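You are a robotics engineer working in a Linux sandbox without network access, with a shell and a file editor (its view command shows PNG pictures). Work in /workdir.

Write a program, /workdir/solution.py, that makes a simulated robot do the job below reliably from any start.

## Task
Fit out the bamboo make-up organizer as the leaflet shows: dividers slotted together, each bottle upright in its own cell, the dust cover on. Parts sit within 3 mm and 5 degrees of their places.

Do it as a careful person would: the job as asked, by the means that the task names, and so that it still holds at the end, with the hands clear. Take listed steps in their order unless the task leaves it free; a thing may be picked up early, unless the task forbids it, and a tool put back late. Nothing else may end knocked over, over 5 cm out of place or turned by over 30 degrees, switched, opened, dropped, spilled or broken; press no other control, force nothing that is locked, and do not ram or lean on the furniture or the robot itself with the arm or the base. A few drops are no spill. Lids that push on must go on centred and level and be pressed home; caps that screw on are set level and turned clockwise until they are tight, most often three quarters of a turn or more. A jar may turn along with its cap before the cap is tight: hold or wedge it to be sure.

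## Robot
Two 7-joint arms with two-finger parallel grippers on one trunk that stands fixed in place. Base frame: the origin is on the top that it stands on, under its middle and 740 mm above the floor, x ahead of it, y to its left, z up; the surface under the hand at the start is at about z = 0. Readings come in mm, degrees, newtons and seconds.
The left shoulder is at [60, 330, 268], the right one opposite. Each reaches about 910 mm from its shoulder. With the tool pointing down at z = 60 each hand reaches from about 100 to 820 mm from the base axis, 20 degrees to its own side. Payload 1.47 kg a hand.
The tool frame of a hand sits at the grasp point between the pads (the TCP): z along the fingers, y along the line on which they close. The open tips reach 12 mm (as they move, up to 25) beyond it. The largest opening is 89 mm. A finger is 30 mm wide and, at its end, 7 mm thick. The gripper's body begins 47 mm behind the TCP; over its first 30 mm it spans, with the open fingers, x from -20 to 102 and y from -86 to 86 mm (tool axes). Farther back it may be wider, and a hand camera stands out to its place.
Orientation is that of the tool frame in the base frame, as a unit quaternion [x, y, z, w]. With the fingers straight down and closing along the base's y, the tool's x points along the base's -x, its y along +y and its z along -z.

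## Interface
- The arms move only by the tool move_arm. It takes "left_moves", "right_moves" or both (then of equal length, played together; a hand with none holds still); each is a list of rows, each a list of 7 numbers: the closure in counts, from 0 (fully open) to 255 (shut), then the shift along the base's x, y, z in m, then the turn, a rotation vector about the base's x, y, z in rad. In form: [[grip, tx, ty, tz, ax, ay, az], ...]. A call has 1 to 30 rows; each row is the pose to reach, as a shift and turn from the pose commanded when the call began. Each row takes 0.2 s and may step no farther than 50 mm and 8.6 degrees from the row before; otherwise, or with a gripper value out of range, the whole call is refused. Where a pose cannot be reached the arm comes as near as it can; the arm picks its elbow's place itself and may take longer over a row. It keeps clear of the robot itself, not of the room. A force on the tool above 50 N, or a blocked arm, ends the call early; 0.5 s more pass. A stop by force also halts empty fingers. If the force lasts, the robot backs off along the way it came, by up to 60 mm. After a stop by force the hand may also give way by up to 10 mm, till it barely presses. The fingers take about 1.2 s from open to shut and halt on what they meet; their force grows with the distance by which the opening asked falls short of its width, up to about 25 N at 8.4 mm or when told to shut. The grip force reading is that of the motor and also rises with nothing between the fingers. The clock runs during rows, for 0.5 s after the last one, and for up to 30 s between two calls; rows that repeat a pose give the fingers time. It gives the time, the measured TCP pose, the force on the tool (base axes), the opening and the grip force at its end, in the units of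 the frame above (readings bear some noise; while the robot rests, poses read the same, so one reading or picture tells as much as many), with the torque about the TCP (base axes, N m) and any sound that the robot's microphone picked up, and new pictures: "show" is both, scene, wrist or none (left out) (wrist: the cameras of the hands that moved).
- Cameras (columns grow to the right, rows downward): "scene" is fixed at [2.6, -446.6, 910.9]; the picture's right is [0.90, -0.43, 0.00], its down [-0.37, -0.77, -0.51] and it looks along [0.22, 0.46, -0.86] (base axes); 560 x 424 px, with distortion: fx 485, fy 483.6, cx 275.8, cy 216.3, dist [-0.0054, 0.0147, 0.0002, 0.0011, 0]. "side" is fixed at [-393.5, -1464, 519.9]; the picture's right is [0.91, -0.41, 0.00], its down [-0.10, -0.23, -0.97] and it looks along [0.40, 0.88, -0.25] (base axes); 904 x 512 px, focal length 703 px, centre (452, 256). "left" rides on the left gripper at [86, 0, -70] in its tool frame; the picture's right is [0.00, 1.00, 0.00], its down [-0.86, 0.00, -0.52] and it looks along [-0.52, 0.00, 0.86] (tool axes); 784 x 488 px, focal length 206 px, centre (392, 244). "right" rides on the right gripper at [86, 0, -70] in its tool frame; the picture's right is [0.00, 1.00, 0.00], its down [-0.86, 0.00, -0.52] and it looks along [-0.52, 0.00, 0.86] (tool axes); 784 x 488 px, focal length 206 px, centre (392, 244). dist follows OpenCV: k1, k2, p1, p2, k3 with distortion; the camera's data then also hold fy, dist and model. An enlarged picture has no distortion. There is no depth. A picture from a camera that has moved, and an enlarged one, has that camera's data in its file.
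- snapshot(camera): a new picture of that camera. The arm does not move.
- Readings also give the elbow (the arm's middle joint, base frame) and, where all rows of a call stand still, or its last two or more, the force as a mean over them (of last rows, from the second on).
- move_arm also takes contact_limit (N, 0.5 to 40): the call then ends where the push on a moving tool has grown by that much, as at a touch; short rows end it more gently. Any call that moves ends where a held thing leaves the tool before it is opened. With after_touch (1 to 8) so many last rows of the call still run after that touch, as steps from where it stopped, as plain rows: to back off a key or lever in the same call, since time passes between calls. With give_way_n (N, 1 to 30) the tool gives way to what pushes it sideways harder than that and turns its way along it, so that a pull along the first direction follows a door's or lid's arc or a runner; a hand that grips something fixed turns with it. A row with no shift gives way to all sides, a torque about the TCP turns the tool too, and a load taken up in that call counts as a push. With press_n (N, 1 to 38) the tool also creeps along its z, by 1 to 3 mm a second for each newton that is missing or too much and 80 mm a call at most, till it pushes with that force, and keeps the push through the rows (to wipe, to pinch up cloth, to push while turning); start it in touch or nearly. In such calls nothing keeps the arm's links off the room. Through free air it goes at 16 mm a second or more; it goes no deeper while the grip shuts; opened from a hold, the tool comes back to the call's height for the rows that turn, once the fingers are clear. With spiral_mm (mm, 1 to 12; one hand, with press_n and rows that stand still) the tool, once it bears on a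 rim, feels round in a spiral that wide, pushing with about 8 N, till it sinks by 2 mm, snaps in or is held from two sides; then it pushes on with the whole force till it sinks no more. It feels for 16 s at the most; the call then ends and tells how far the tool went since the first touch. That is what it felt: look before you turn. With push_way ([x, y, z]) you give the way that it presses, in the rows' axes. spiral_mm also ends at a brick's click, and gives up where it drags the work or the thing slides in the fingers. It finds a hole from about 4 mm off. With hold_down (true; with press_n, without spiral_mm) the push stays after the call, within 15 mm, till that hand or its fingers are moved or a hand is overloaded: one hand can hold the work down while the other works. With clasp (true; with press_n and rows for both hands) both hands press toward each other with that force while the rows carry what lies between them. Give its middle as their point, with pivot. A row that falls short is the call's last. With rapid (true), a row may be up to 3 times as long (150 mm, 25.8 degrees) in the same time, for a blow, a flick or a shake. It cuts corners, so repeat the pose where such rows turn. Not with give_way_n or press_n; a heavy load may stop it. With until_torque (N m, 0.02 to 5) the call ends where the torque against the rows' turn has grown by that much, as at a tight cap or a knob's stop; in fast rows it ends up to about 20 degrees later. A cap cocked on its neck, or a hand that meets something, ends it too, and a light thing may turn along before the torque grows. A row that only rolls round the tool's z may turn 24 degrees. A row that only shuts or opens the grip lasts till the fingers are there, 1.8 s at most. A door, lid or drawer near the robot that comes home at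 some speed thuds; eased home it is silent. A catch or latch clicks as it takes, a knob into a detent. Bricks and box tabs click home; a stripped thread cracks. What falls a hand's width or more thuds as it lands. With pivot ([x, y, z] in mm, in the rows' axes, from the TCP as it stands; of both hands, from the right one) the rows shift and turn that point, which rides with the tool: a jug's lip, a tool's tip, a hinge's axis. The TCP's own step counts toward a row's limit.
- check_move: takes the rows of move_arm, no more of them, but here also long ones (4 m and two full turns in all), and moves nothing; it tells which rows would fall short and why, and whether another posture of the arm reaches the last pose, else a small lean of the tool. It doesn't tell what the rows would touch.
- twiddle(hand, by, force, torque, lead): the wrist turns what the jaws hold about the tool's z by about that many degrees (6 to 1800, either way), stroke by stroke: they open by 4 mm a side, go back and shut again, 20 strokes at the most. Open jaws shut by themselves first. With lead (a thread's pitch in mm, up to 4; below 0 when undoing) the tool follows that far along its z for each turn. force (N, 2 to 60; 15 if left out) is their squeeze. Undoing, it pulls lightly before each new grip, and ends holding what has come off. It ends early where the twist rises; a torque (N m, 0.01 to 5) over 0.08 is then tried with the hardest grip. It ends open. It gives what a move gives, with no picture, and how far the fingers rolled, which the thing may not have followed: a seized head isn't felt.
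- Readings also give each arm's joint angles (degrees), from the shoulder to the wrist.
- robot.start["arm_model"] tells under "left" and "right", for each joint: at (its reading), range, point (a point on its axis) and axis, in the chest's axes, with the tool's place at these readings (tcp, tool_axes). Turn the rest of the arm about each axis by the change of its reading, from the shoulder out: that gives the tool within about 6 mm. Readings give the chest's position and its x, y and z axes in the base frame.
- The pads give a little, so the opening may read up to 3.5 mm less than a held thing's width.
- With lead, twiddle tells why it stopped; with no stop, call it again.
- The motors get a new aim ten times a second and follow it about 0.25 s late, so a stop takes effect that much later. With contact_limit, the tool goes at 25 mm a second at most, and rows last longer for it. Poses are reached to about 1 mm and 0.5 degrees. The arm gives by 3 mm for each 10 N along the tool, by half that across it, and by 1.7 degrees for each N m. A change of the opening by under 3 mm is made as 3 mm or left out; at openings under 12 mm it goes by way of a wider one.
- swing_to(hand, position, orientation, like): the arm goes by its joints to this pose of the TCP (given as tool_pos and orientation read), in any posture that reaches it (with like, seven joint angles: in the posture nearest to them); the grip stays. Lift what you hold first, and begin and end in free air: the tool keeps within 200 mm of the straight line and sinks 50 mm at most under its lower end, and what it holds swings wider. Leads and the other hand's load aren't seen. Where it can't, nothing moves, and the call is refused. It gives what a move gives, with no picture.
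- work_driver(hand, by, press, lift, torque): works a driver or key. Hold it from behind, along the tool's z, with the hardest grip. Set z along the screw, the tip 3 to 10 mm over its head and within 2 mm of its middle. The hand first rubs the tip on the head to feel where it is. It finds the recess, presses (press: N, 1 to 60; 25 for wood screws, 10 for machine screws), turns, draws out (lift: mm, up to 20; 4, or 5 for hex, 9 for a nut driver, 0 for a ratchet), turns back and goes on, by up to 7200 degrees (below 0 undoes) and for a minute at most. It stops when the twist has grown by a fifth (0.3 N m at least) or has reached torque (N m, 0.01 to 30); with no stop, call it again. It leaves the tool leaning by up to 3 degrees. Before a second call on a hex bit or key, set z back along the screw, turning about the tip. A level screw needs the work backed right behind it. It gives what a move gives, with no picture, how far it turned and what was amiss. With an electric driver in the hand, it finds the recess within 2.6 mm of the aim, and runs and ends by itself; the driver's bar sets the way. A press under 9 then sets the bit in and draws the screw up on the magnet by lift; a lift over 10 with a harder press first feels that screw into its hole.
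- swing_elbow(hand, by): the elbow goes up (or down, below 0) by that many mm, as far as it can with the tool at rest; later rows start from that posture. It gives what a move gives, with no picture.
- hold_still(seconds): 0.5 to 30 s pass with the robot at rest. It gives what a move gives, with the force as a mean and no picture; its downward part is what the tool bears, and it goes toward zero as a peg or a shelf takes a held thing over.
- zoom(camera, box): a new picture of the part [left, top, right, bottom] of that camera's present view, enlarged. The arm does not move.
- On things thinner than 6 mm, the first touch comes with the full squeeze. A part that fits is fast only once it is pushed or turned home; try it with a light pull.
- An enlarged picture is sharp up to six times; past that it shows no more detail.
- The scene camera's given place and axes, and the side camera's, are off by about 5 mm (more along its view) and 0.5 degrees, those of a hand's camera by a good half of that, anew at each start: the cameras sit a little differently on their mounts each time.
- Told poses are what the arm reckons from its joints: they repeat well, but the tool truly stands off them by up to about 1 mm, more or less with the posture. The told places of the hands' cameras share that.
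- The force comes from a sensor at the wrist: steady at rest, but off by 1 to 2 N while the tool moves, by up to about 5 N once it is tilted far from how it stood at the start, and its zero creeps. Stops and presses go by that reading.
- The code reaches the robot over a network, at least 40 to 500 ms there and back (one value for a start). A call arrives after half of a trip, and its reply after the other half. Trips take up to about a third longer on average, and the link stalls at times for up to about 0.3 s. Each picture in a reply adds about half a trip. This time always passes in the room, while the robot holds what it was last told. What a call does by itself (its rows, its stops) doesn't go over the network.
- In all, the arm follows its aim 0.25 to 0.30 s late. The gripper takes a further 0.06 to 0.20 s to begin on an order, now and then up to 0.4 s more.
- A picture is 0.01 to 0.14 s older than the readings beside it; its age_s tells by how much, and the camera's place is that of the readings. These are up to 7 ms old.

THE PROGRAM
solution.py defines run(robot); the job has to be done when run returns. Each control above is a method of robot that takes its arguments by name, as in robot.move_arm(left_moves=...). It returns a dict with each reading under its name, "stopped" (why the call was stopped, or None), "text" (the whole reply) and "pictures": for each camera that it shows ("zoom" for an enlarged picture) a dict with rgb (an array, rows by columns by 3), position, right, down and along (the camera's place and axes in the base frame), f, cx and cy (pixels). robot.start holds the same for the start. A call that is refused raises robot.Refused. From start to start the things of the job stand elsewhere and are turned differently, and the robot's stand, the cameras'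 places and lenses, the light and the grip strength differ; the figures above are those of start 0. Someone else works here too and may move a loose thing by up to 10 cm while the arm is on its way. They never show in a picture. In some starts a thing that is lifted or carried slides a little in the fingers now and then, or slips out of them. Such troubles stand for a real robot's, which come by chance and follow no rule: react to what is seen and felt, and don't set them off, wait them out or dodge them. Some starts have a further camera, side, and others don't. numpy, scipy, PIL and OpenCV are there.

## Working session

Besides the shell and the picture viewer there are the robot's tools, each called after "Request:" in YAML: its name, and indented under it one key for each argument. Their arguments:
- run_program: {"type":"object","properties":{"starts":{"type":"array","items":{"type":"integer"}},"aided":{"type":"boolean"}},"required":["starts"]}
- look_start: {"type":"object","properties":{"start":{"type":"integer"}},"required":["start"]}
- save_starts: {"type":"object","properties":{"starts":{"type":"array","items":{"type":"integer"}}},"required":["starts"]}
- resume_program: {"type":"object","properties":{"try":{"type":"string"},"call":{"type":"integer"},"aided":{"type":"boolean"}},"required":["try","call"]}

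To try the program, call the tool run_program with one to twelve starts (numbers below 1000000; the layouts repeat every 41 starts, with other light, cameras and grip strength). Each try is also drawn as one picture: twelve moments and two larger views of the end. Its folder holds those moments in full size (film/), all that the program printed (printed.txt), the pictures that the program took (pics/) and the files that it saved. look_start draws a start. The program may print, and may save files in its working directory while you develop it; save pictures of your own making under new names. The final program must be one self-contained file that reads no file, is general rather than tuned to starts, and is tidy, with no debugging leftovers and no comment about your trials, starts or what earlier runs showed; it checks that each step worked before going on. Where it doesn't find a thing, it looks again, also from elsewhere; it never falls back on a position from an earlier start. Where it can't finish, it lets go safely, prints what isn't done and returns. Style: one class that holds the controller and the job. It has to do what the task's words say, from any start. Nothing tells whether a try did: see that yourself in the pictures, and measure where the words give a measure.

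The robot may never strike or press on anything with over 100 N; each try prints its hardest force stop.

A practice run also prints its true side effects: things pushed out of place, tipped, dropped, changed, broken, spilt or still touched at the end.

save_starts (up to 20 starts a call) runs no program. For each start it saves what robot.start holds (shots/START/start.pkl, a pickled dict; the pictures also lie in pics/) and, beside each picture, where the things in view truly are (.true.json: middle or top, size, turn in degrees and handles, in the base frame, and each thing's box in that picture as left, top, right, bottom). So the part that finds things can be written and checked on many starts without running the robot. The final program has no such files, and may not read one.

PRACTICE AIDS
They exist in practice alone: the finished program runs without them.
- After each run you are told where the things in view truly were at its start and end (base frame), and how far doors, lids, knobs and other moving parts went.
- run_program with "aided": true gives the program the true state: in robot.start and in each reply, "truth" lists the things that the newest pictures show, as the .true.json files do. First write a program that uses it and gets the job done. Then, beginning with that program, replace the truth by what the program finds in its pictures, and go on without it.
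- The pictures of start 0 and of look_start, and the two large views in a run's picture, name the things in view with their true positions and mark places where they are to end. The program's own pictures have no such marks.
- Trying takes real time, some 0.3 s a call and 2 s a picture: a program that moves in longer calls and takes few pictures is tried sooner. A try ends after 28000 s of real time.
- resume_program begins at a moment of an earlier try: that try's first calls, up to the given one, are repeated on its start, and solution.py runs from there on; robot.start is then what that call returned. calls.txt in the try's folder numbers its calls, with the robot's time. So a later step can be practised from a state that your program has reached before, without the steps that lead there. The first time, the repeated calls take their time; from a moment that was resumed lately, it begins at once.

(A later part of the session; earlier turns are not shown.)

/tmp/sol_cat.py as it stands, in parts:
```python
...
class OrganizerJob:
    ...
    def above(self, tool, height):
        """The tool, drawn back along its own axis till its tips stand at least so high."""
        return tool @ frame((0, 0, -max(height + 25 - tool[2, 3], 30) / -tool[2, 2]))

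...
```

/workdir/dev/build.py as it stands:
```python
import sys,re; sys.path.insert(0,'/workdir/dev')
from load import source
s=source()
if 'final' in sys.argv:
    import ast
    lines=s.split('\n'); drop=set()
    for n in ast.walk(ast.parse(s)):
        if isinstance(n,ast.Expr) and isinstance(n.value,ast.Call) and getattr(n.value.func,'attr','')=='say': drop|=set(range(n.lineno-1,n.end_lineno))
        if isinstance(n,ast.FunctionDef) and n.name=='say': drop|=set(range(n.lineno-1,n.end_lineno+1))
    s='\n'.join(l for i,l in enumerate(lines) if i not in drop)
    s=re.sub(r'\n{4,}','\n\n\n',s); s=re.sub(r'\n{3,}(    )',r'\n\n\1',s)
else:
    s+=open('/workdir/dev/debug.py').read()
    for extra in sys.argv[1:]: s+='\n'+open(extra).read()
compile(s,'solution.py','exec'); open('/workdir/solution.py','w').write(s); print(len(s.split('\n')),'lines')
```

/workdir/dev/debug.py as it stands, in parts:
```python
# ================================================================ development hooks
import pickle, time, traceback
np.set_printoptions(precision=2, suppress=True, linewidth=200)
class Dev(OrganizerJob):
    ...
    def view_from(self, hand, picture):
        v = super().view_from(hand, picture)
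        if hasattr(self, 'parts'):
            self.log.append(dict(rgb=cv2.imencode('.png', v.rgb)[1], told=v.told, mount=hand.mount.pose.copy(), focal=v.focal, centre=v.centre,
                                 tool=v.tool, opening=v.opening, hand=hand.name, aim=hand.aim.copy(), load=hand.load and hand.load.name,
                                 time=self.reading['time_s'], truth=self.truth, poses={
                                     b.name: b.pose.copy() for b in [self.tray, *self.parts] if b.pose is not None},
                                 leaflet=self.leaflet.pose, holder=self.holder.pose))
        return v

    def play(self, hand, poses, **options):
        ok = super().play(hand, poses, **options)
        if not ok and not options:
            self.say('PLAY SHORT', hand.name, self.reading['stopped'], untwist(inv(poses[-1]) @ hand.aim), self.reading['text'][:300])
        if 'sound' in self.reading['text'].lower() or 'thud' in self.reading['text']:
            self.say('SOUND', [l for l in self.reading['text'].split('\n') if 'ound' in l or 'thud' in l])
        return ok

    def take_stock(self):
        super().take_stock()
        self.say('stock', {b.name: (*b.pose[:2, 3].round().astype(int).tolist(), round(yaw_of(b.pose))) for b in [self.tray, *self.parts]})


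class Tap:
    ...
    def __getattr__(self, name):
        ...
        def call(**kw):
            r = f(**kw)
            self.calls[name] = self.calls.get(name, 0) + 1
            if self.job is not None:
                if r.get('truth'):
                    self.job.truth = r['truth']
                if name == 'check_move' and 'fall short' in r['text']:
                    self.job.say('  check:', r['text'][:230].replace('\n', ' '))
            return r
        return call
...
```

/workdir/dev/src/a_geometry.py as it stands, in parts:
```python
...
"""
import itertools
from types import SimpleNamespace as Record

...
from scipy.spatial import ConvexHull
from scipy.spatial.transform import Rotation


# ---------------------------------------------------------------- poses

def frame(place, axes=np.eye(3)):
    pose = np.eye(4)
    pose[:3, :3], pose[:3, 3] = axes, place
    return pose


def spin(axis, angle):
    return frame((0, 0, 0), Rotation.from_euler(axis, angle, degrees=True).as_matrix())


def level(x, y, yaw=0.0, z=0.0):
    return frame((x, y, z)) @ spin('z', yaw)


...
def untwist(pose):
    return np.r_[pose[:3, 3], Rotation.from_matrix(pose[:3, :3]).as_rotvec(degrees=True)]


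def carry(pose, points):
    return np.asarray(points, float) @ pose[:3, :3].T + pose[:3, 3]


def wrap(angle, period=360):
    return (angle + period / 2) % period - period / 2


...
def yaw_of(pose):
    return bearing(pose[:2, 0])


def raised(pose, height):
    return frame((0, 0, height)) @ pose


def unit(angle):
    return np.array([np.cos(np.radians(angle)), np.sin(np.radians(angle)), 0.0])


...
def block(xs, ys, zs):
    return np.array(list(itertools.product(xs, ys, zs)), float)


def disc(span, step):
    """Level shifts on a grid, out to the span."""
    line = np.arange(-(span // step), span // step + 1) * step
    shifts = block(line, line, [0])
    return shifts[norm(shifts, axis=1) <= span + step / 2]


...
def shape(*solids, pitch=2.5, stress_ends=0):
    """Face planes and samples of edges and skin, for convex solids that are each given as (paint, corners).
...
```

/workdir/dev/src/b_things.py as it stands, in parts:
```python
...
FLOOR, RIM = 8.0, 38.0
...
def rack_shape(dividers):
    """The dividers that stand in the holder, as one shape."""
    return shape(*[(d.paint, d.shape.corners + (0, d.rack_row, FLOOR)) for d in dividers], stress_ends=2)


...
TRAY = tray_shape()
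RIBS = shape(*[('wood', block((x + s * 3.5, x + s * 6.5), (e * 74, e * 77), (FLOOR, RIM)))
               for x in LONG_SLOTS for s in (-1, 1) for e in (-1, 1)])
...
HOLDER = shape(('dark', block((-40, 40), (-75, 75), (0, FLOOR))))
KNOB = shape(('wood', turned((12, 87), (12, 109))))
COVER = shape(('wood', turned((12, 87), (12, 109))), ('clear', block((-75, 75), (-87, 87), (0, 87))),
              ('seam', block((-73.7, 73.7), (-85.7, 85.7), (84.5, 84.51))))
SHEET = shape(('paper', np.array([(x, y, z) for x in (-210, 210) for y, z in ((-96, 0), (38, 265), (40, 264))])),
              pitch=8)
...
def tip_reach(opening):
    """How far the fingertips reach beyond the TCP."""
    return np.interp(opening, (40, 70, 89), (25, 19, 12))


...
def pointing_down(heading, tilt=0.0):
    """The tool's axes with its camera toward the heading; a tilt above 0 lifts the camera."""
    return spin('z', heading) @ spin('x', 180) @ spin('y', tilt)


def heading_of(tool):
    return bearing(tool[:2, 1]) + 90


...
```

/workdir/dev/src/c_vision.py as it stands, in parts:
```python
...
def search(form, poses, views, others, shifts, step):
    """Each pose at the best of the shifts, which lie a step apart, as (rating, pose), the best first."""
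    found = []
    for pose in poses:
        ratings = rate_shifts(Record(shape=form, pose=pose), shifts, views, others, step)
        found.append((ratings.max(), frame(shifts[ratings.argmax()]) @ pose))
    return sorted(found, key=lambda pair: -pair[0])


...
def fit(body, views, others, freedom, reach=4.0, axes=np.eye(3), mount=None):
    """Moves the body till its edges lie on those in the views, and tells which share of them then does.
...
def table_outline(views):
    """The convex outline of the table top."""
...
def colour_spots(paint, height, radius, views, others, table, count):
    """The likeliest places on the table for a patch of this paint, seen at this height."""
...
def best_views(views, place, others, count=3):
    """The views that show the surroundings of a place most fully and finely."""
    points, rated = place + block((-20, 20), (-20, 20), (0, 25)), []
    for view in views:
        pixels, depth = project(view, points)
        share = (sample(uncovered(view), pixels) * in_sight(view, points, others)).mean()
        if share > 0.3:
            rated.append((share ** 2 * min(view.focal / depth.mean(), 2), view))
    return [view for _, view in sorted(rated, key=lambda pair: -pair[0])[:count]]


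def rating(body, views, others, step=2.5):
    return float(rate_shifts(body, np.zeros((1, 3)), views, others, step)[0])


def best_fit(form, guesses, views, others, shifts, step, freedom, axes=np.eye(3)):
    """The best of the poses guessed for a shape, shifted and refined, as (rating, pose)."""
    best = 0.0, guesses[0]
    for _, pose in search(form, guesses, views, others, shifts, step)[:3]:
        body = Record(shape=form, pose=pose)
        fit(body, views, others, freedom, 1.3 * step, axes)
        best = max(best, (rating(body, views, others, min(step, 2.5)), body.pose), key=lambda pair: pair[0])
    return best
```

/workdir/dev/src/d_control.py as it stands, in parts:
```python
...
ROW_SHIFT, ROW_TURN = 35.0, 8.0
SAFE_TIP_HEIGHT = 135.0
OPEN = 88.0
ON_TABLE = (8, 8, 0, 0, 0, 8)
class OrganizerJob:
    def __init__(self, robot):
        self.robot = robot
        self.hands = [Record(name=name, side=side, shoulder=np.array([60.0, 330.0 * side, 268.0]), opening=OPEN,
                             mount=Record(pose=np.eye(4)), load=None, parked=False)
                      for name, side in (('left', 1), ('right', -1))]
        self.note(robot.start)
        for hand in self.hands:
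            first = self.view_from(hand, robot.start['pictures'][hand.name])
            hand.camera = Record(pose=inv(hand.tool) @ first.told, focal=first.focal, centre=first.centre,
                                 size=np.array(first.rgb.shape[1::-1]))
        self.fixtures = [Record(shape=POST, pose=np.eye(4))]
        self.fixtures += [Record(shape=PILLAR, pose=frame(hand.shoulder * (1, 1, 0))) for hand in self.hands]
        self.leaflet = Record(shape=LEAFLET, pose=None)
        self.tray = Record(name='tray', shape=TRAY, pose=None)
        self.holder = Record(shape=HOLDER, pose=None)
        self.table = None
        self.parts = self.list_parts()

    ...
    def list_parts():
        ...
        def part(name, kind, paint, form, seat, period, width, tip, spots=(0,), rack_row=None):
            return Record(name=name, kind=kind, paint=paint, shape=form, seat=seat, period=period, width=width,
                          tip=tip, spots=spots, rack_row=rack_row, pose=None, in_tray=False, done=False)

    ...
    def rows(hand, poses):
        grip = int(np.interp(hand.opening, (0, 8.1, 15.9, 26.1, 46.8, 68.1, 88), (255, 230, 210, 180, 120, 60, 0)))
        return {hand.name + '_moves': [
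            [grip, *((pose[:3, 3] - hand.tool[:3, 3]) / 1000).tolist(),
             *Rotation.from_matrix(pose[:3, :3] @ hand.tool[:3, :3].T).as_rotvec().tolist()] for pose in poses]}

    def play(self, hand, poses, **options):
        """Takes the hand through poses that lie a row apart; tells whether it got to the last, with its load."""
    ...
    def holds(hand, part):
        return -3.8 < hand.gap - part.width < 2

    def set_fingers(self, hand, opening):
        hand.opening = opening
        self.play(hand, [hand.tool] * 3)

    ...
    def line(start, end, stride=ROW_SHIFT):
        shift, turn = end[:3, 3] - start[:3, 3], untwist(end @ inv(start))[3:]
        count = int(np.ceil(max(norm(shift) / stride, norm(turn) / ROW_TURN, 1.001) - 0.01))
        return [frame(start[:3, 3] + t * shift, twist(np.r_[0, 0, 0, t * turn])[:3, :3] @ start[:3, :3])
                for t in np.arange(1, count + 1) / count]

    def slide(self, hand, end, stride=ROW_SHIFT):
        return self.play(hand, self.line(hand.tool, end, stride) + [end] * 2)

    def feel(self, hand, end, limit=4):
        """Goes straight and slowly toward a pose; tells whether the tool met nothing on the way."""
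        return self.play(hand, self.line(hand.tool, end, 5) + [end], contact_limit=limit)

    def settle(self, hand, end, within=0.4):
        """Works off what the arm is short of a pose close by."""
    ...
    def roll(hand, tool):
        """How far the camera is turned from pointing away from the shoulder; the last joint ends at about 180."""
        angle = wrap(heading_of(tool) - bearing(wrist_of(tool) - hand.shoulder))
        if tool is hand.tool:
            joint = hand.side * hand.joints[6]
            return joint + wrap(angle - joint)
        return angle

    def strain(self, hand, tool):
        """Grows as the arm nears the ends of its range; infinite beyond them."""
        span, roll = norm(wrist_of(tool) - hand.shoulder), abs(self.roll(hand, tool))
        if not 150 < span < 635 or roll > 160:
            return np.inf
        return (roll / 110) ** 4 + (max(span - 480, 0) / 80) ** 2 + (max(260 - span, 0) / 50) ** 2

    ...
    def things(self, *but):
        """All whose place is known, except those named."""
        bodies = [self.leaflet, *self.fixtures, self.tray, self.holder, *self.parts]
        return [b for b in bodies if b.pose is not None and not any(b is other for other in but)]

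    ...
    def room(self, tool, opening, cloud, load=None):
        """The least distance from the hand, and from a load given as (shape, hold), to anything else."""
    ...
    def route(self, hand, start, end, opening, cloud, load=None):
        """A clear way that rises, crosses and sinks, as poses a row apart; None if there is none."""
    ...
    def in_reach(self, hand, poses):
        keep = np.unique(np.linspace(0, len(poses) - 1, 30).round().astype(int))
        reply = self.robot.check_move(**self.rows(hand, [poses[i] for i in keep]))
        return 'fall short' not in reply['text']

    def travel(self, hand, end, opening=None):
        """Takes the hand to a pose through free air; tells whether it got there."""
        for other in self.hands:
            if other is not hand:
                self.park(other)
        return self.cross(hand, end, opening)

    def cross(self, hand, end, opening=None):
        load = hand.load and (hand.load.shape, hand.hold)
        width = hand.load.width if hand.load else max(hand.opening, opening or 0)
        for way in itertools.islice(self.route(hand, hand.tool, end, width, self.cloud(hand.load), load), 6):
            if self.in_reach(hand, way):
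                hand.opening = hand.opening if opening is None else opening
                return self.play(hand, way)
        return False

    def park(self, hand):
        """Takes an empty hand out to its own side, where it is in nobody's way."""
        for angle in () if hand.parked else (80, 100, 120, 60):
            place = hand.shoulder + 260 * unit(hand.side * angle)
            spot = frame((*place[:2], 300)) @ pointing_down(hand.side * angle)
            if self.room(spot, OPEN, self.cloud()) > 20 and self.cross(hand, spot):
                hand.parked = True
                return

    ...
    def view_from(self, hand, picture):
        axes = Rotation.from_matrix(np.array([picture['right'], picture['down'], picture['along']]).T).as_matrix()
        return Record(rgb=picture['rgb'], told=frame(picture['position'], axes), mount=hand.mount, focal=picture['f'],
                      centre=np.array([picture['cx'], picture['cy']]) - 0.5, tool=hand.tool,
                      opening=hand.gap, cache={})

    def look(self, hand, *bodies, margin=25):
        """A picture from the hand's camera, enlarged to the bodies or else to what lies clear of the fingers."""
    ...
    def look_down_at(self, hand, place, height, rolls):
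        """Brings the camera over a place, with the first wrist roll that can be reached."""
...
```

```bash
cd /workdir && python3 - <<'E'
p='/workdir/dev/src/b_things.py'; s=open(p).read()
s=s.replace('''    """The dividers that stand in the holder, as one shape."""
    return shape(*[(d.paint, d.shape.corners + (0, d.rack_row, FLOOR)) for d in dividers], stress_ends=2)''',
'''    """The holder and the dividers that stand in it, as one shape."""
    return shape(('dark', HOLDER.corners), *[(d.paint, d.shape.corners + (0, d.rack_row, FLOOR)) for d in dividers],
                 stress_ends=2)''')
open(p,'w').write(s)
p='/workdir/dev/src/d_control.py'; s=open(p).read()
s=s.replace("self.cloud(hand.load), load), 6):","self.cloud(hand.load), load), 3):")
s=s.replace("hand.opening = hand.opening if opening is None else opening\n","hand.opening = hand.opening if opening is None or hand.load else opening\n")
s=s.replace("for angle in () if hand.parked else","for angle in () if hand.parked or hand.load else")
s=s.replace("rack_row=rack_row, pose=None, in_tray=False, done=False)","rack_row=rack_row, pose=None, last_seen=None, in_tray=False,\n                          done=False)")
s=s.replace("shape=TRAY, pose=None)","shape=TRAY, pose=None, last_seen=None)")
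open(p,'w').write(s)
E
cat > dev/src/e_find.py <<'E'
    # ------------------------------------------------------------ finding things

    def find_leaflet(self, views):
        facing = [level(*(620 * unit(angle))[:2], angle - 90 + yaw)
                  for angle in (-30, -10, 10, 30) for yaw in range(-60, 61, 5)]
        score, pose = max((search(SHEET, [pose @ spin('z', yaw) for yaw in (-2, 0, 2)], views, [], disc(18, 6), 6)[0]
                           for _, pose in search(SHEET, facing, views, [], disc(150, 15), 15)[:5]), key=first_of)
        sheet = Record(shape=SHEET, pose=pose)
        fit(sheet, views, [], (20, 20, 0, 0, 0, 5), 8)
        self.leaflet.pose = sheet.pose if score > 0.6 else None
        return score > 0.6

    def survey(self):
        """Pictures of the whole work area from above."""
        views = []
        for hand in self.hands:
            for x, y, heading in ((330, 330, 0), (270, 300, 90), (240, 0, -90), (200, 130, -140)):
                tool = frame((x, y * hand.side, 320)) @ pointing_down(heading * hand.side)
                if self.room(tool, OPEN, self.cloud()) > 15 and self.travel(hand, tool, OPEN):
                    views.append(self.look(hand))
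        return views

    @staticmethod
    def match(form, guesses, views, others, span, step):
        """The best of the poses guessed for a thing that rests on something level, as (rating, pose)."""
        views = best_views(views, carry(guesses[0], form.middle), others) or views[-1:]
        return best_fit(form, guesses, views, others, disc(span, step), step, ON_TABLE)

    def spot(self, form, paint, height, radius, stances, span, step, views, others):
        """The pose of a shape near any patch of its paint, in one of the stances, or None."""
        found = [self.match(form, [level(*place) @ stance for stance in stances], views, others, span, step)
                 for place in colour_spots(paint, height, radius, views, others, self.table, 5 if radius < 30 else 2)]
        score, pose = max(found, key=first_of, default=(0, None))
        self.say('spot', paint, np.array([f[0] for f in found]))
        return pose if score > 0.5 else None

    def contents(self):
        return [part for part in self.parts if part.in_tray]

    def move_tray(self, pose):
        for part in self.contents():
            part.pose = pose @ inv(self.tray.pose) @ part.pose
        self.tray.pose = pose

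    def find_tray(self, views):
        """Finds the tray; if it was seen before, it is taken to have turned by less than a right angle."""
        others = self.things(self.tray, *self.contents())
        pose = self.spot(TRAY, 'wood', 30, 70, [spin('z', yaw) for yaw in range(0, 180, 6)], 30, 5, views, others)
        if pose is None:
            return False
        if self.tray.pose is not None and abs(wrap(yaw_of(pose) - yaw_of(self.tray.pose))) > 90:
            pose = pose @ spin('z', 180)
        self.move_tray(pose)
        return True

    def calibrate(self, hand, earlier):
        """Learns how the camera sits on the hand by looking at the tray from all round; gives those views."""
        views, others = [], self.things(self.tray)
        for height, rolls in ((215, (-115, -95, -75)), (160, (-40, -20, -60)), (215, (40, 60, 20)),
                              (160, (115, 95, 75))):
            if self.look_down_at(hand, self.tray.pose[:2, 3], height, rolls):
                views.append(self.look(hand, self.tray))
        far = best_views([view for view in earlier if view.mount is hand.mount], self.tray.pose[:3, 3], others)
        if len(views) >= 3:
            for reach in (6, 2):
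                share = fit(self.tray, views + far, others, ON_TABLE, reach, mount=hand.mount)
            self.say('calibrate', hand.name, len(views), len(far), share, untwist(hand.mount.pose))
            if share > 0.8:
                return views
        hand.mount.pose = np.eye(4)
        return None

    def racked(self):
        return [part for part in self.parts if part.rack_row is not None]

    def move_holder(self, pose):
        self.holder.pose = pose
        for part in self.racked():
            part.pose = pose @ frame((0, part.rack_row, FLOOR))

    def find(self, part, views):
        """Looks for a part all over the views, and tells whether it is there."""
        if part.rack_row is not None:
            rack = self.racked()
            middle = np.mean([p.rack_row for p in rack if p.paint == part.paint])
            stances = [spin('z', yaw) @ frame((0, -middle, 0)) for yaw in range(0, 360, 6)]
            pose = self.spot(rack_shape(rack), part.paint, 30, 45, stances, 35, 5, views,
                             self.things(self.holder, *rack))
            if pose is not None:
                self.move_holder(pose)
            return pose is not None
        others = self.things(part)
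        if part.kind == 'cover':
            pose = self.spot(KNOB, 'wood', 104, 12, [np.eye(4)], 12, 2, views, others)
            if pose is not None:
                _, pose = self.match(COVER, [pose @ spin('z', yaw) for yaw in range(0, 180, 2)], views, others, 2, 2)
        else:
            stances = [spin('z', yaw) for yaw in range(0, part.period or 1, 20)]
            pose = self.spot(part.shape, part.paint, 25, 18, stances, 12, 3, views, others)
        if pose is not None:
            part.pose = pose
        return pose is not None

    def look_around(self, seek, place=None):
        """Takes ever more pictures, first near a place, till `seek` finds what it wants in them."""
        views = []
        hands = [hand for hand in self.hands if hand.load] or sorted(self.hands, key=lambda hand: hand.parked)
        stops = [(hand, place, 260, rolls) for hand in hands if place is not None
                 for rolls in ((0, 40, -40, 80), (90, -90, 110, -110))]
        stops += [(hand, np.array([x, y * hand.side]), 300, (0, 60, -60, 110, -110))
                  for hand in hands for x, y in itertools.product((60, 260, 460), (130, 420))]
        for stop in stops:
            if self.look_down_at(*stop):
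                views.append(self.look(stop[0]))
                if seek(views[-2:]):
                    return True
        return seek(views)

    def lose(self, part):
        """Forgets where a part is, and with a racked one where its rack is."""
        for lost in [part] if part.rack_row is None else self.racked() + [self.holder]:
            lost.last_seen, lost.pose, lost.in_tray, lost.done = lost.pose[:2, 3], None, False, False

    def locate(self, views=()):
        """Finds all the parts whose place is not known; those of clearest colour first."""
        order = sorted(self.parts, key=lambda part: part.paint in ('beige', 'brown', 'cream', 'wood'))
        for part in order if views else ():
            if part.pose is None:
                self.find(part, views)
        for part in order:
            if part.pose is None and not self.look_around(lambda more: self.find(part, more), part.last_seen):
                raise RuntimeError(f'the {part.name} was not found')

    def take_stock(self):
        """Finds everything, and calibrates both cameras on the way."""
        views = [self.view_from(hand, self.robot.start['pictures'][hand.name]) for hand in self.hands]
        while not self.find_leaflet(views):
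            if len(views) > 4:
                raise RuntimeError('the leaflet was not found, so the free room is unknown')
            for hand in self.hands:
                self.slide(hand, raised(hand.tool, 70))
                views.append(self.view_from(hand, self.robot.snapshot(camera=hand.name)['pictures'][hand.name]))
        for hand in self.hands:
            self.slide(hand, raised(hand.tool, max(320 - hand.tool[2, 3], 0)))
        views += self.survey()
        self.table = table_outline(views)
        if not (self.find_tray(views) or self.look_around(self.find_tray)):
            raise RuntimeError('the tray was not found')
        for hand in self.hands[::-1]:
            close = self.calibrate(hand, views) or (self.look_around(self.find_tray, self.tray.pose[:2, 3])
                                                    and self.calibrate(hand, []))
            if not close:
                raise RuntimeError(f'the {hand.name} camera could not be calibrated')
            views += close
        ways = [self.tray.pose, self.tray.pose @ spin('z', 180)]
        self.tray.pose = max(ways, key=lambda pose: rating(Record(shape=RIBS, pose=pose), close, [self.tray]))
        self.locate(views)

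    def recheck_tray(self, view):
        """Refines the tray's pose from a close view; tells whether it is still there."""
        score, pose = self.match(TRAY, [self.tray.pose], [view], self.things(self.tray), 4.5, 1.5)
        self.say('tray', score, untwist(inv(self.tray.pose) @ pose)[[0, 1, 5]])
        if score > 0.5:
            self.move_tray(pose)
        return score > 0.5

    def recheck(self, part, view):
        """Refines the pose of a part at rest from a close view; tells whether it is still there."""
        if part.rack_row is not None:
            form, body, others = rack_shape(self.racked()), self.holder, self.things(self.holder, *self.racked())
        else:
            form, body, others = part.shape, part, self.things(part)
        yaws = {'serum': (0,), 'cover': range(-6, 7, 2), 'divider': (-3, 0, 3)}.get(part.kind, (-12, 0, 12))
        score, pose = self.match(form, [body.pose @ spin('z', yaw) for yaw in yaws], [view], others, 9, 1.5)
        self.say('recheck', part.name, score, untwist(inv(body.pose) @ pose)[[0, 1, 5]])
        if score < 0.45:
            self.lose(part)
        elif body is self.holder:
            self.move_holder(pose)
        else:
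            part.pose = pose
        return part.pose is not None

E
cat > dev/src/f_job.py <<'E'
    # ------------------------------------------------------------ planning a transfer

    @staticmethod
    def pinches(part):
        """The ways to pinch an upright part, as (cost, tool pose in the part's frame)."""
        headings = (0, 180) if part.kind == 'divider' else range(0, 360, 15)
        for spot, heading, tilt in itertools.product(part.spots, headings, (0, -12, 12, -22, 22, -32)):
            tips = frame((spot, 0, part.tip + 15 * abs(np.sin(np.radians(tilt)))))
            yield (abs(tilt) / 5 + abs(spot) / 10,
                   tips @ pointing_down(heading, tilt) @ frame((0, 0, -tip_reach(part.width))))

    @staticmethod
    def jaws(part):
        """The opening with which the fingers go down round a part."""
        return part.width + (13 if part.kind == 'divider' else 16)

    @staticmethod
    def hover(tool, part):
        """The tool, drawn back along its own axis till its tips are clear of the part and of all bottles."""
        height = 135 if part.kind == 'cover' else 105
        return tool @ frame((0, 0, -max(height + 25 - tool[2, 3], 30) / -tool[2, 2]))

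    def plans(self, part, goals):
        """Ways to take a part to one of the goals, the easiest first, with room for the hand at both ends."""
        queue, cloud = [], self.cloud(part)
        for hand, (cost, pinch) in itertools.product(self.hands, self.pinches(part)):
            take = Record(tool=part.pose @ pinch, opening=self.jaws(part), room=None)
            cost += self.strain(hand, take.tool) + 0.3 * hand.parked
            for goal in goals if cost < np.inf else ():
                put = Record(tool=goal @ pinch, opening=part.width + 9, room=None)
                total = cost + self.strain(hand, put.tool) \
                    + abs(self.roll(hand, take.tool) - self.roll(hand, put.tool)) / 200
                if total < np.inf:
                    heapq.heappush(queue, (total, len(queue), Record(hand=hand, pinch=pinch, take=take, put=put,
                                                                    goal=goal)))
        while queue:
            cost, order, plan = heapq.heappop(queue)
            if plan.put.room is None:
                for end in (plan.take, plan.put):
                    if end.room is None:
                        way = [end.tool] + self.line(end.tool, self.hover(end.tool, part), 25)
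                        end.room = min(self.room(tool, end.opening, cloud) for tool in way)
                heapq.heappush(queue, (cost + max(8 - min(plan.take.room, plan.put.room), 0) / 3, order, plan))
            elif min(plan.take.room, plan.put.room) > 2:
                yield plan

    def plan(self, part, goals):
        """The easiest way to take the part to a goal that the arm can follow from end to end, with some slack."""
        def with_slack(tool):
            return [frame(tool[:3, 3], (spin('z', yaw) @ tool)[:3, :3]) for yaw in (7, -7, 0)]

        everything, cloud = self.cloud(), self.cloud(part)
        for plan in itertools.islice(self.plans(part, goals), 120):
            hand, take, put = plan.hand, plan.take.tool, plan.put.tool
            hover = self.hover(take, part)
            up, over = (raised(tool, CARRY_HEIGHT - foot[2, 3]) for tool, foot in ((take, part.pose), (put, plan.goal)))
            self.make_way_for(hand)
            there = next(self.route(hand, hand.tool, hover, self.jaws(part), everything), None)
            there = there and thinned(there, 8) + with_slack(take)
            if not (there and self.in_reach(hand, there)):
                plan.take.room = 0
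                continue
            back = next(self.route(hand, up, over, part.width, cloud, (part.shape, inv(plan.pinch))), None)
            if back and self.in_reach(hand, there + [up] + thinned(back, 12) + with_slack(put)):
                self.say('plan', part.name, hand.name, 'spot', plan.pinch[0, 3], 'tilt',
                         np.degrees(np.arcsin(plan.pinch[2, 0])), 'rolls', self.roll(hand, take),
                         self.roll(hand, put), 'room', plan.take.room, plan.put.room)
                return plan
        return None

    def seats(self, part):
        return [self.tray.pose @ part.seat @ spin('z', yaw) for yaw in range(0, 360, part.period or 45)]

    # ------------------------------------------------------------ picking and placing

    def pick(self, part, plan):
        """Looks at the part from above, then grips and lifts it; tells whether the hand now holds it."""
        hand, take = plan.hand, plan.take.tool
        for _ in range(3):
            if not self.travel(hand, self.hover(take, part), self.jaws(part)):
                return False
            seen = [self.holder, *self.racked()] if part.rack_row is not None else [part]
            if not self.recheck(part, self.look(hand, *seen)):
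                return False
            change, take = untwist(inv(take) @ part.pose @ plan.pinch), part.pose @ plan.pinch
            if norm(change[:3]) < 5 and norm(change[3:]) < 5:
                break
        if self.room(take, self.jaws(part), self.cloud(part)) < 1:
            return False
        hover = self.hover(take, part)
        if self.slide(hand, hover) and self.feel(hand, take) and self.settle(hand, take, 0.6):
            self.set_fingers(hand, 0)
            self.say('grip', hand.gap, np.array(hand.joints).round())
            if self.holds(hand, part):
                hand.load, hand.hold = part, inv(plan.pinch)
                part.rack_row, part.in_tray, part.done = None, False, False
                return self.slide(hand, raised(hand.tool, CARRY_HEIGHT - part.pose[2, 3]), 20)
        self.say('not gripped', self.reading['stopped'])
        self.set_fingers(hand, self.jaws(part))
        self.slide(hand, self.hover(hand.tool, part))
        return False

    def measure_load(self, hand, view):
        """Refines how the load sits in the fingers, in which it may have slid or swung."""
        part, axes = hand.load, hand.tool[:3, :3]
        steps = np.arange(-6, 6.1, 1)
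        shifts = block(steps, [0], steps[3:-3]) @ axes.T
        freedom = (2, 0.7, 1.5, 0.3, 1, 0.5) if part.kind == 'divider' else (2, 0.7, 2, 0.5, 3, 4)
        score, pose = best_fit(part.shape, [part.pose], [view], self.things(part), shifts, 1, freedom, axes)
        self.say('load', score, untwist(inv(hand.tool) @ pose @ inv(hand.hold)))
        if score > 0.35:
            part.pose, hand.hold = pose, inv(hand.tool) @ pose
        return score > 0.35

    def ease_down(self, hand, bottom):
        """Lowers the load in short steps, giving way sideways; tells whether it came to rest at the bottom."""
        rest, snags = hand.force, 0
        while hand.tool[2, 3] > bottom - 3 and snags < 5:
            push = hand.force - rest
            self.trace(hand, bottom, push)
            if push[2] > 2.5 and hand.tool[2, 3] < bottom + 1.5:
                return True
            snags += push[2] > 2.5
            aside = 0.22 * push[:2] * (norm(push[:2]) > 0.7)
            step = frame((*aside.clip(-0.7, 0.7), 0.3 if push[2] > 2.5 else -1.4))
            if not self.play(hand, [step @ hand.tool] * 2):
                return False
        return snags < 5

    def release(self, hand):
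        part, hand.load = hand.load, None
        self.set_fingers(hand, part.width + 9)
        self.slide(hand, self.hover(hand.tool, part), 20)

    def place(self, hand, seat):
        """Carries the load over a seat in the tray, takes aim from pictures and lowers it home."""
        part = hand.load

        def tool_at(height, back=0):
            tool = raised(self.tray.pose @ seat @ inv(hand.hold), height - FLOOR)
            return frame(-back * unit(heading_of(tool))) @ tool

        def take_aim():
            view = self.look(hand, self.tray, part, margin=5)
            return self.recheck_tray(view) and self.measure_load(hand, view)

        if not (self.travel(hand, tool_at(CARRY_HEIGHT)) and take_aim()):
            return False
        back = 12 if part.kind == 'divider' else 0
        if not (self.slide(hand, tool_at(CARRY_HEIGHT, back)) and self.feel(hand, tool_at(RIM + 9, back))
                and take_aim() and self.slide(hand, tool_at(RIM + 9))):
            return False
        entry = tool_at(RIM + 3 if part.kind in ('divider', 'cover') else FLOOR + 4)
        if not (self.feel(hand, entry) and self.settle(hand, entry) and self.ease_down(hand, tool_at(FLOOR)[2, 3])):
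            return False
        part.in_tray = True
        self.release(hand)
        return True

    def seated(self, part, view):
        """Whether the view shows the part well within its place."""
        seat = min(self.seats(part), key=lambda pose: norm(untwist(inv(pose) @ part.pose)[3:]))
        freedom = (1, 1, 2, 1, 2, 0.5) if part.kind == 'divider' else (3, 3, 1, 1, 1, 4)
        score, pose = best_fit(part.shape, [part.pose], [view], self.things(part), disc(3, 1), 1, freedom,
                               part.pose[:3, :3])
        off = untwist(inv(seat) @ pose)
        self.say('seated', score, off)
        part.pose = pose
        return score > 0.4 and norm(off[:3]) < 2.3 and norm(off[3:] * (1, 1, part.period > 0)) < 3.5

    def install(self, part):
        for _ in range(4):
            self.locate()
            plan = self.plan(part, self.seats(part))
            if plan is None:
                raise RuntimeError(f'no way was found to bring the {part.name} to its place')
            hand, seat = plan.hand, inv(self.tray.pose) @ plan.goal
            self.pick(part, plan)
            for _ in range(3):
                if hand.load and not self.place(hand, seat) and hand.load:
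                    self.say('NOT PLACED', self.reading['stopped'])
                    self.slide(hand, raised(hand.tool, CARRY_HEIGHT - part.pose[2, 3]), 20)
            if hand.load:
                raise RuntimeError('still held')
            if part.in_tray:
                view = self.look(hand, self.tray, part, margin=5)
                self.recheck_tray(view)
                self.seated(part, view)
                part.done = True
                return
        raise RuntimeError(f'the {part.name} would not go into its place')

    def say(self, *words):
        pass

    def run(self):
        try:
            self.take_stock()
            for part in self.parts:
                self.install(part)
        except (RuntimeError, self.robot.Refused) as trouble:
            print(f'Stopped: {trouble}. Not done:', ', '.join(part.name for part in self.parts if not part.done))
        for hand in self.hands:
            self.park(hand)


def run(robot):
    OrganizerJob(robot).run()
E
python3 - <<'E'
p='/workdir/dev/src/d_control.py'; s=open(p).read()
s=s.replace('''        keep = np.unique(np.linspace(0, len(poses) - 1, 30).round().astype(int))
        reply = self.robot.check_move(**self.rows(hand, [poses[i] for i in keep]))
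        return 'fall short' not in reply['text']
''','''        return 'fall short' not in self.robot.check_move(**self.rows(hand, thinned(poses, 30)))['text']

    def make_way_for(self, hand):
        for other in self.hands:
            if other is not hand:
                self.park(other)
''')
s=s.replace('''        for other in self.hands:
            if other is not hand:
                self.park(other)
        return self.cross(hand, end, opening)''','''        self.make_way_for(hand)
        return self.cross(hand, end, opening)''')
s=s.replace("SAFE_TIP_HEIGHT = 135.0\n","CARRY_HEIGHT = 100.0\n")
open(p,'w').write(s)
p='/workdir/dev/src/a_geometry.py'; s=open(p).read()
s=s.replace("import itertools\n","import heapq\nimport itertools\nfrom operator import itemgetter\n")
s=s.replace('''from scipy.spatial.transform import Rotation

''','''from scipy.spatial.transform import Rotation

first_of = itemgetter(0)

''')
s=s.replace('''def unit(angle):''','''def thinned(poses, count):
    """At most so many of the poses, evenly spread, with the first and the last."""
    return [poses[i] for i in np.unique(np.linspace(0, len(poses) - 1, count).round().astype(int))]


def unit(angle):''')
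open(p,'w').write(s)
p='/workdir/dev/src/c_vision.py'; s=open(p).read()
s=s.replace("sorted(found, key=lambda pair: -pair[0])","sorted(found, key=first_of, reverse=True)").replace("sorted(rated, key=lambda pair: -pair[0])","sorted(rated, key=first_of, reverse=True)").replace("key=lambda pair: pair[0])","key=first_of)")
open(p,'w').write(s)
p='/workdir/dev/debug.py'; s=open(p).read()
s=s.replace("aim=hand.aim.copy(), ","").replace("@ hand.aim","@ hand.tool")
s=s.replace('''    def take_stock(self):''','''    def trace(self, hand, bottom, push):
        self.steps = getattr(self, 'steps', []) + ['%.1f:%.1f,%.1f,%.1f' % (hand.tool[2, 3] - bottom, *(push[:2] @ hand.tool[:2, :2]), push[2])] * int(norm(push) > 1)

    def ease_down(self, hand, bottom):
        self.steps = []
        ok = super().ease_down(hand, bottom)
        self.say('ease', ok, 'left %.1f' % (hand.tool[2, 3] - bottom), ' '.join(self.steps))
        return ok

    def take_stock(self):''')
s=s.replace("self.job.say('  check:', r['text'][:230].replace('\\n', ' '))","self.job.say('  check:', re.sub(r'row [0-9, ]+ \\(', '(', r['text'])[:150].replace('\\n', ' '))").replace("import pickle, time, traceback","import pickle, re, time, traceback")
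open(p,'w').write(s)
E
python3 dev/build.py
```

```text
1296 lines
```

Request:
run_program:
  starts: [0]
  aided: true

```text
start 0: the program ran to its end; ended at 805 s after 625 calls; force stops 0; side effects: none; picture: runs/015_start0/film.png
truly, at the start (base frame, mm): bamboo organizer middle [439.0, 53.0, 19.0], turned 101.0 degrees; long brown divider middle [134.0, 176.0, 23.0], turned -81.0 degrees; short cream divider middle [213.0, 189.0, 23.0], turned -81.0 degrees; long brown divider middle [174.0, 182.0, 23.0], turned -81.0 degrees; short cream divider middle [253.0, 195.0, 23.0], turned -81.0 degrees; brown foundation bottle middle [173.0, -283.0, 37.0], turned 122.0 degrees; beige foundation bottle middle [439.0, -215.0, 37.0], turned 117.0 degrees; cream foundation bottle middle [377.0, -198.0, 37.0], turned -18.0 degrees; purple nail lacquer bottle middle [193.0, -25.0, 35.0], turned -23.0 degrees; red nail lacquer bottle middle [358.0, -398.0, 35.0], turned -121.0 degrees; pink nail lacquer bottle middle [531.0, -105.0, 35.0], turned 45.0 degrees; green serum bottle middle [275.0, 43.0, 39.0], turned -53.0 degrees; orange serum bottle middle [342.0, -87.0, 39.0], turned 173.0 degrees; blue serum bottle middle [285.0, -257.0, 39.0], turned -107.0 degrees; clear dust cover middle [527.0, 297.0, 55.0], turned 59.0 degrees; divider holder middle [193.0, 186.0, 9.0], turned -81.0 degrees
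truly, at the end (base frame, mm): bamboo organizer middle [440.0, 53.0, 19.0], turned 101.0 degrees; long brown divider middle [437.0, 67.0, 23.0], turned 11.0 degrees; short cream divider middle [414.0, 47.0, 23.0], turned 101.0 degrees; long brown divider middle [445.0, 23.0, 23.0], turned 11.0 degrees; short cream divider middle [466.0, 57.0, 23.0], turned 101.0 degrees; brown foundation bottle middle [398.0, -5.0, 45.0], turned 99.0 degrees; beige foundation bottle middle [451.0, 4.0, 45.0], turned 101.0 degrees; cream foundation bottle middle [501.0, 14.0, 45.0], turned -80.0 degrees; purple nail lacquer bottle middle [389.0, 35.0, 43.0], turned -79.0 degrees; red nail lacquer bottle middle [441.0, 45.0, 43.0], turned -79.0 degrees; pink nail lacquer bottle middle [493.0, 54.0, 43.0], turned 102.0 degrees; green serum bottle middle [380.0, 83.0, 47.0], turned -47.0 degrees; orange serum bottle middle [432.0, 94.0, 47.0], turned 174.0 degrees; blue serum bottle middle [484.0, 102.0, 47.0], turned -99.0 degrees; clear dust cover middle [441.0, 53.0, 63.0], turned 101.0 degrees
0.09]
[ 620| 38|v54] plan blue serum right spot -0.00 tilt 0.00 rolls 15.07 -4.59 room 54.50 8.33
[ 624| 38|v55] recheck blue serum 0.74 [ 0.59 -0.52  0.17]
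[ 632| 38|v55] grip 20.10 [ 69. -56. -63. 169. -58.  62.  25.]
[ 638| 38|v56] tray 0.69 [-0.3   0.38  0.02]
[ 638| 38|v56] load 0.75 [ 0.31  0.15 -0.57  0.82  0.26 -0.06]
[ 643| 38|v57] tray 0.69 [ 0.04 -0.23 -0.09]
[ 643| 38|v57] load 0.60 [ 0.47  0.53  0.18  0.16 -0.22  0.72]
[ 655| 38|v57] ease True left 0.4 0.5:0.5,0.2,0.9 0.4:-0.8,0.1,4.1
[ 658| 39|v58] tray 0.71 [0.15 0.37 0.05]
[ 658| 39|v58] seated 0.72 [ 0.05  0.04  0.21  0.04  0.07 -1.  ]
[ 666| 39|v58] plan orange serum left spot 0.00 tilt 0.00 rolls 3.52 -16.43 room 31.53 9.78
[ 674| 39|v59] recheck orange serum 0.72 [-0.12  0.81  1.76]
[ 684| 39|v59] grip 20.10 [ 169.  -58. -100.  116.  -63.   68.   46.]
[ 689| 39|v60] tray 0.66 [ 1.12  0.28 -0.06]
[ 689| 39|v60] load 0.65 [ 0.22  0.35 -0.03 -0.17  0.19 -0.68]
[ 693| 40|v61] tray 0.71 [-0.03 -0.09 -0.13]
[ 693| 40|v61] load 0.58 [ 1.22 -0.06 -0.68  0.23 -0.63  0.54]
[ 706| 40|v61] ease True left 0.5 0.6:0.1,-0.6,1.1 0.5:-1.3,-0.7,5.3
[ 709| 40|v62] tray 0.74 [ 0.15 -0.01 -0.  ]
[ 709| 40|v62] seated 0.64 [ 0.39  0.55  1.59  0.29  0.18 -1.94]
[ 709| 40|v62] plan green serum left spot 0.00 tilt 0.00 rolls 9.97 3.44 room 47.65 10.67
[ 712| 40|v63] recheck green serum 0.74 [-0.11  0.23  0.09]
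[ 719| 40|v63] grip 19.50 [138. -53. -85. 146. -64.  63.  56.]
[ 724| 40|v64] tray 0.74 [-0.04 -0.19  0.08]
[ 724| 40|v64] load 0.63 [ 0.47  0.07  0.44  0.21 -0.56 -2.46]
[ 728| 40|v65] tray 0.68 [-0.03  0.25 -0.01]
[ 728| 41|v65] load 0.50 [ 0.7   0.38 -1.26  0.3  -0.27  0.28]
[ 739| 41|v65] ease True left 0.9 0.9:0.2,0.2,3.2
[ 742| 41|v66] tray 0.63 [ 0.13 -0.14  0.05]
[ 742| 41|v66] seated 0.62 [ 1.04 -0.65  1.5   0.02 -0.25  0.92]
[ 742| 41|v66] plan dust cover left spot 0.00 tilt 0.00 rolls -41.28 32.02 room 93.00 16.69
[ 746| 41|v67] recheck dust cover 0.56 [-0.25  1.15 -0.26]
[ 754| 41|v67] grip 23.70 [109. -68. -86. 121. -69.  82.   4.]
[ 759| 41|v68] tray 0.53 [-0.    0.01  0.08]
[ 759| 41|v68] load 0.50 [-0.39  0.    1.17 -0.07 -0.09 -0.28]
[ 764| 42|v69] tray 0.54 [-0.17 -0.38  0.04]
[ 764| 42|v69] load 0.55 [-0.04  0.27  0.2   0.05  0.06  0.02]
[ 795| 42|v69] ease True left -1.1 -0.7:-0.4,0.0,1.2 -1.1:-1.3,0.9,3.2
[ 798| 42|v70] tray 0.55 [ 0.11 -0.16  0.03]
[ 798| 42|v70] seated 0.61 [ 0.21  0.09 -1.37  0.05 -0.22  0.07]
END {'move_arm': 452, 'check_move': 104, 'zoom': 69} done 14 time 805.2
```

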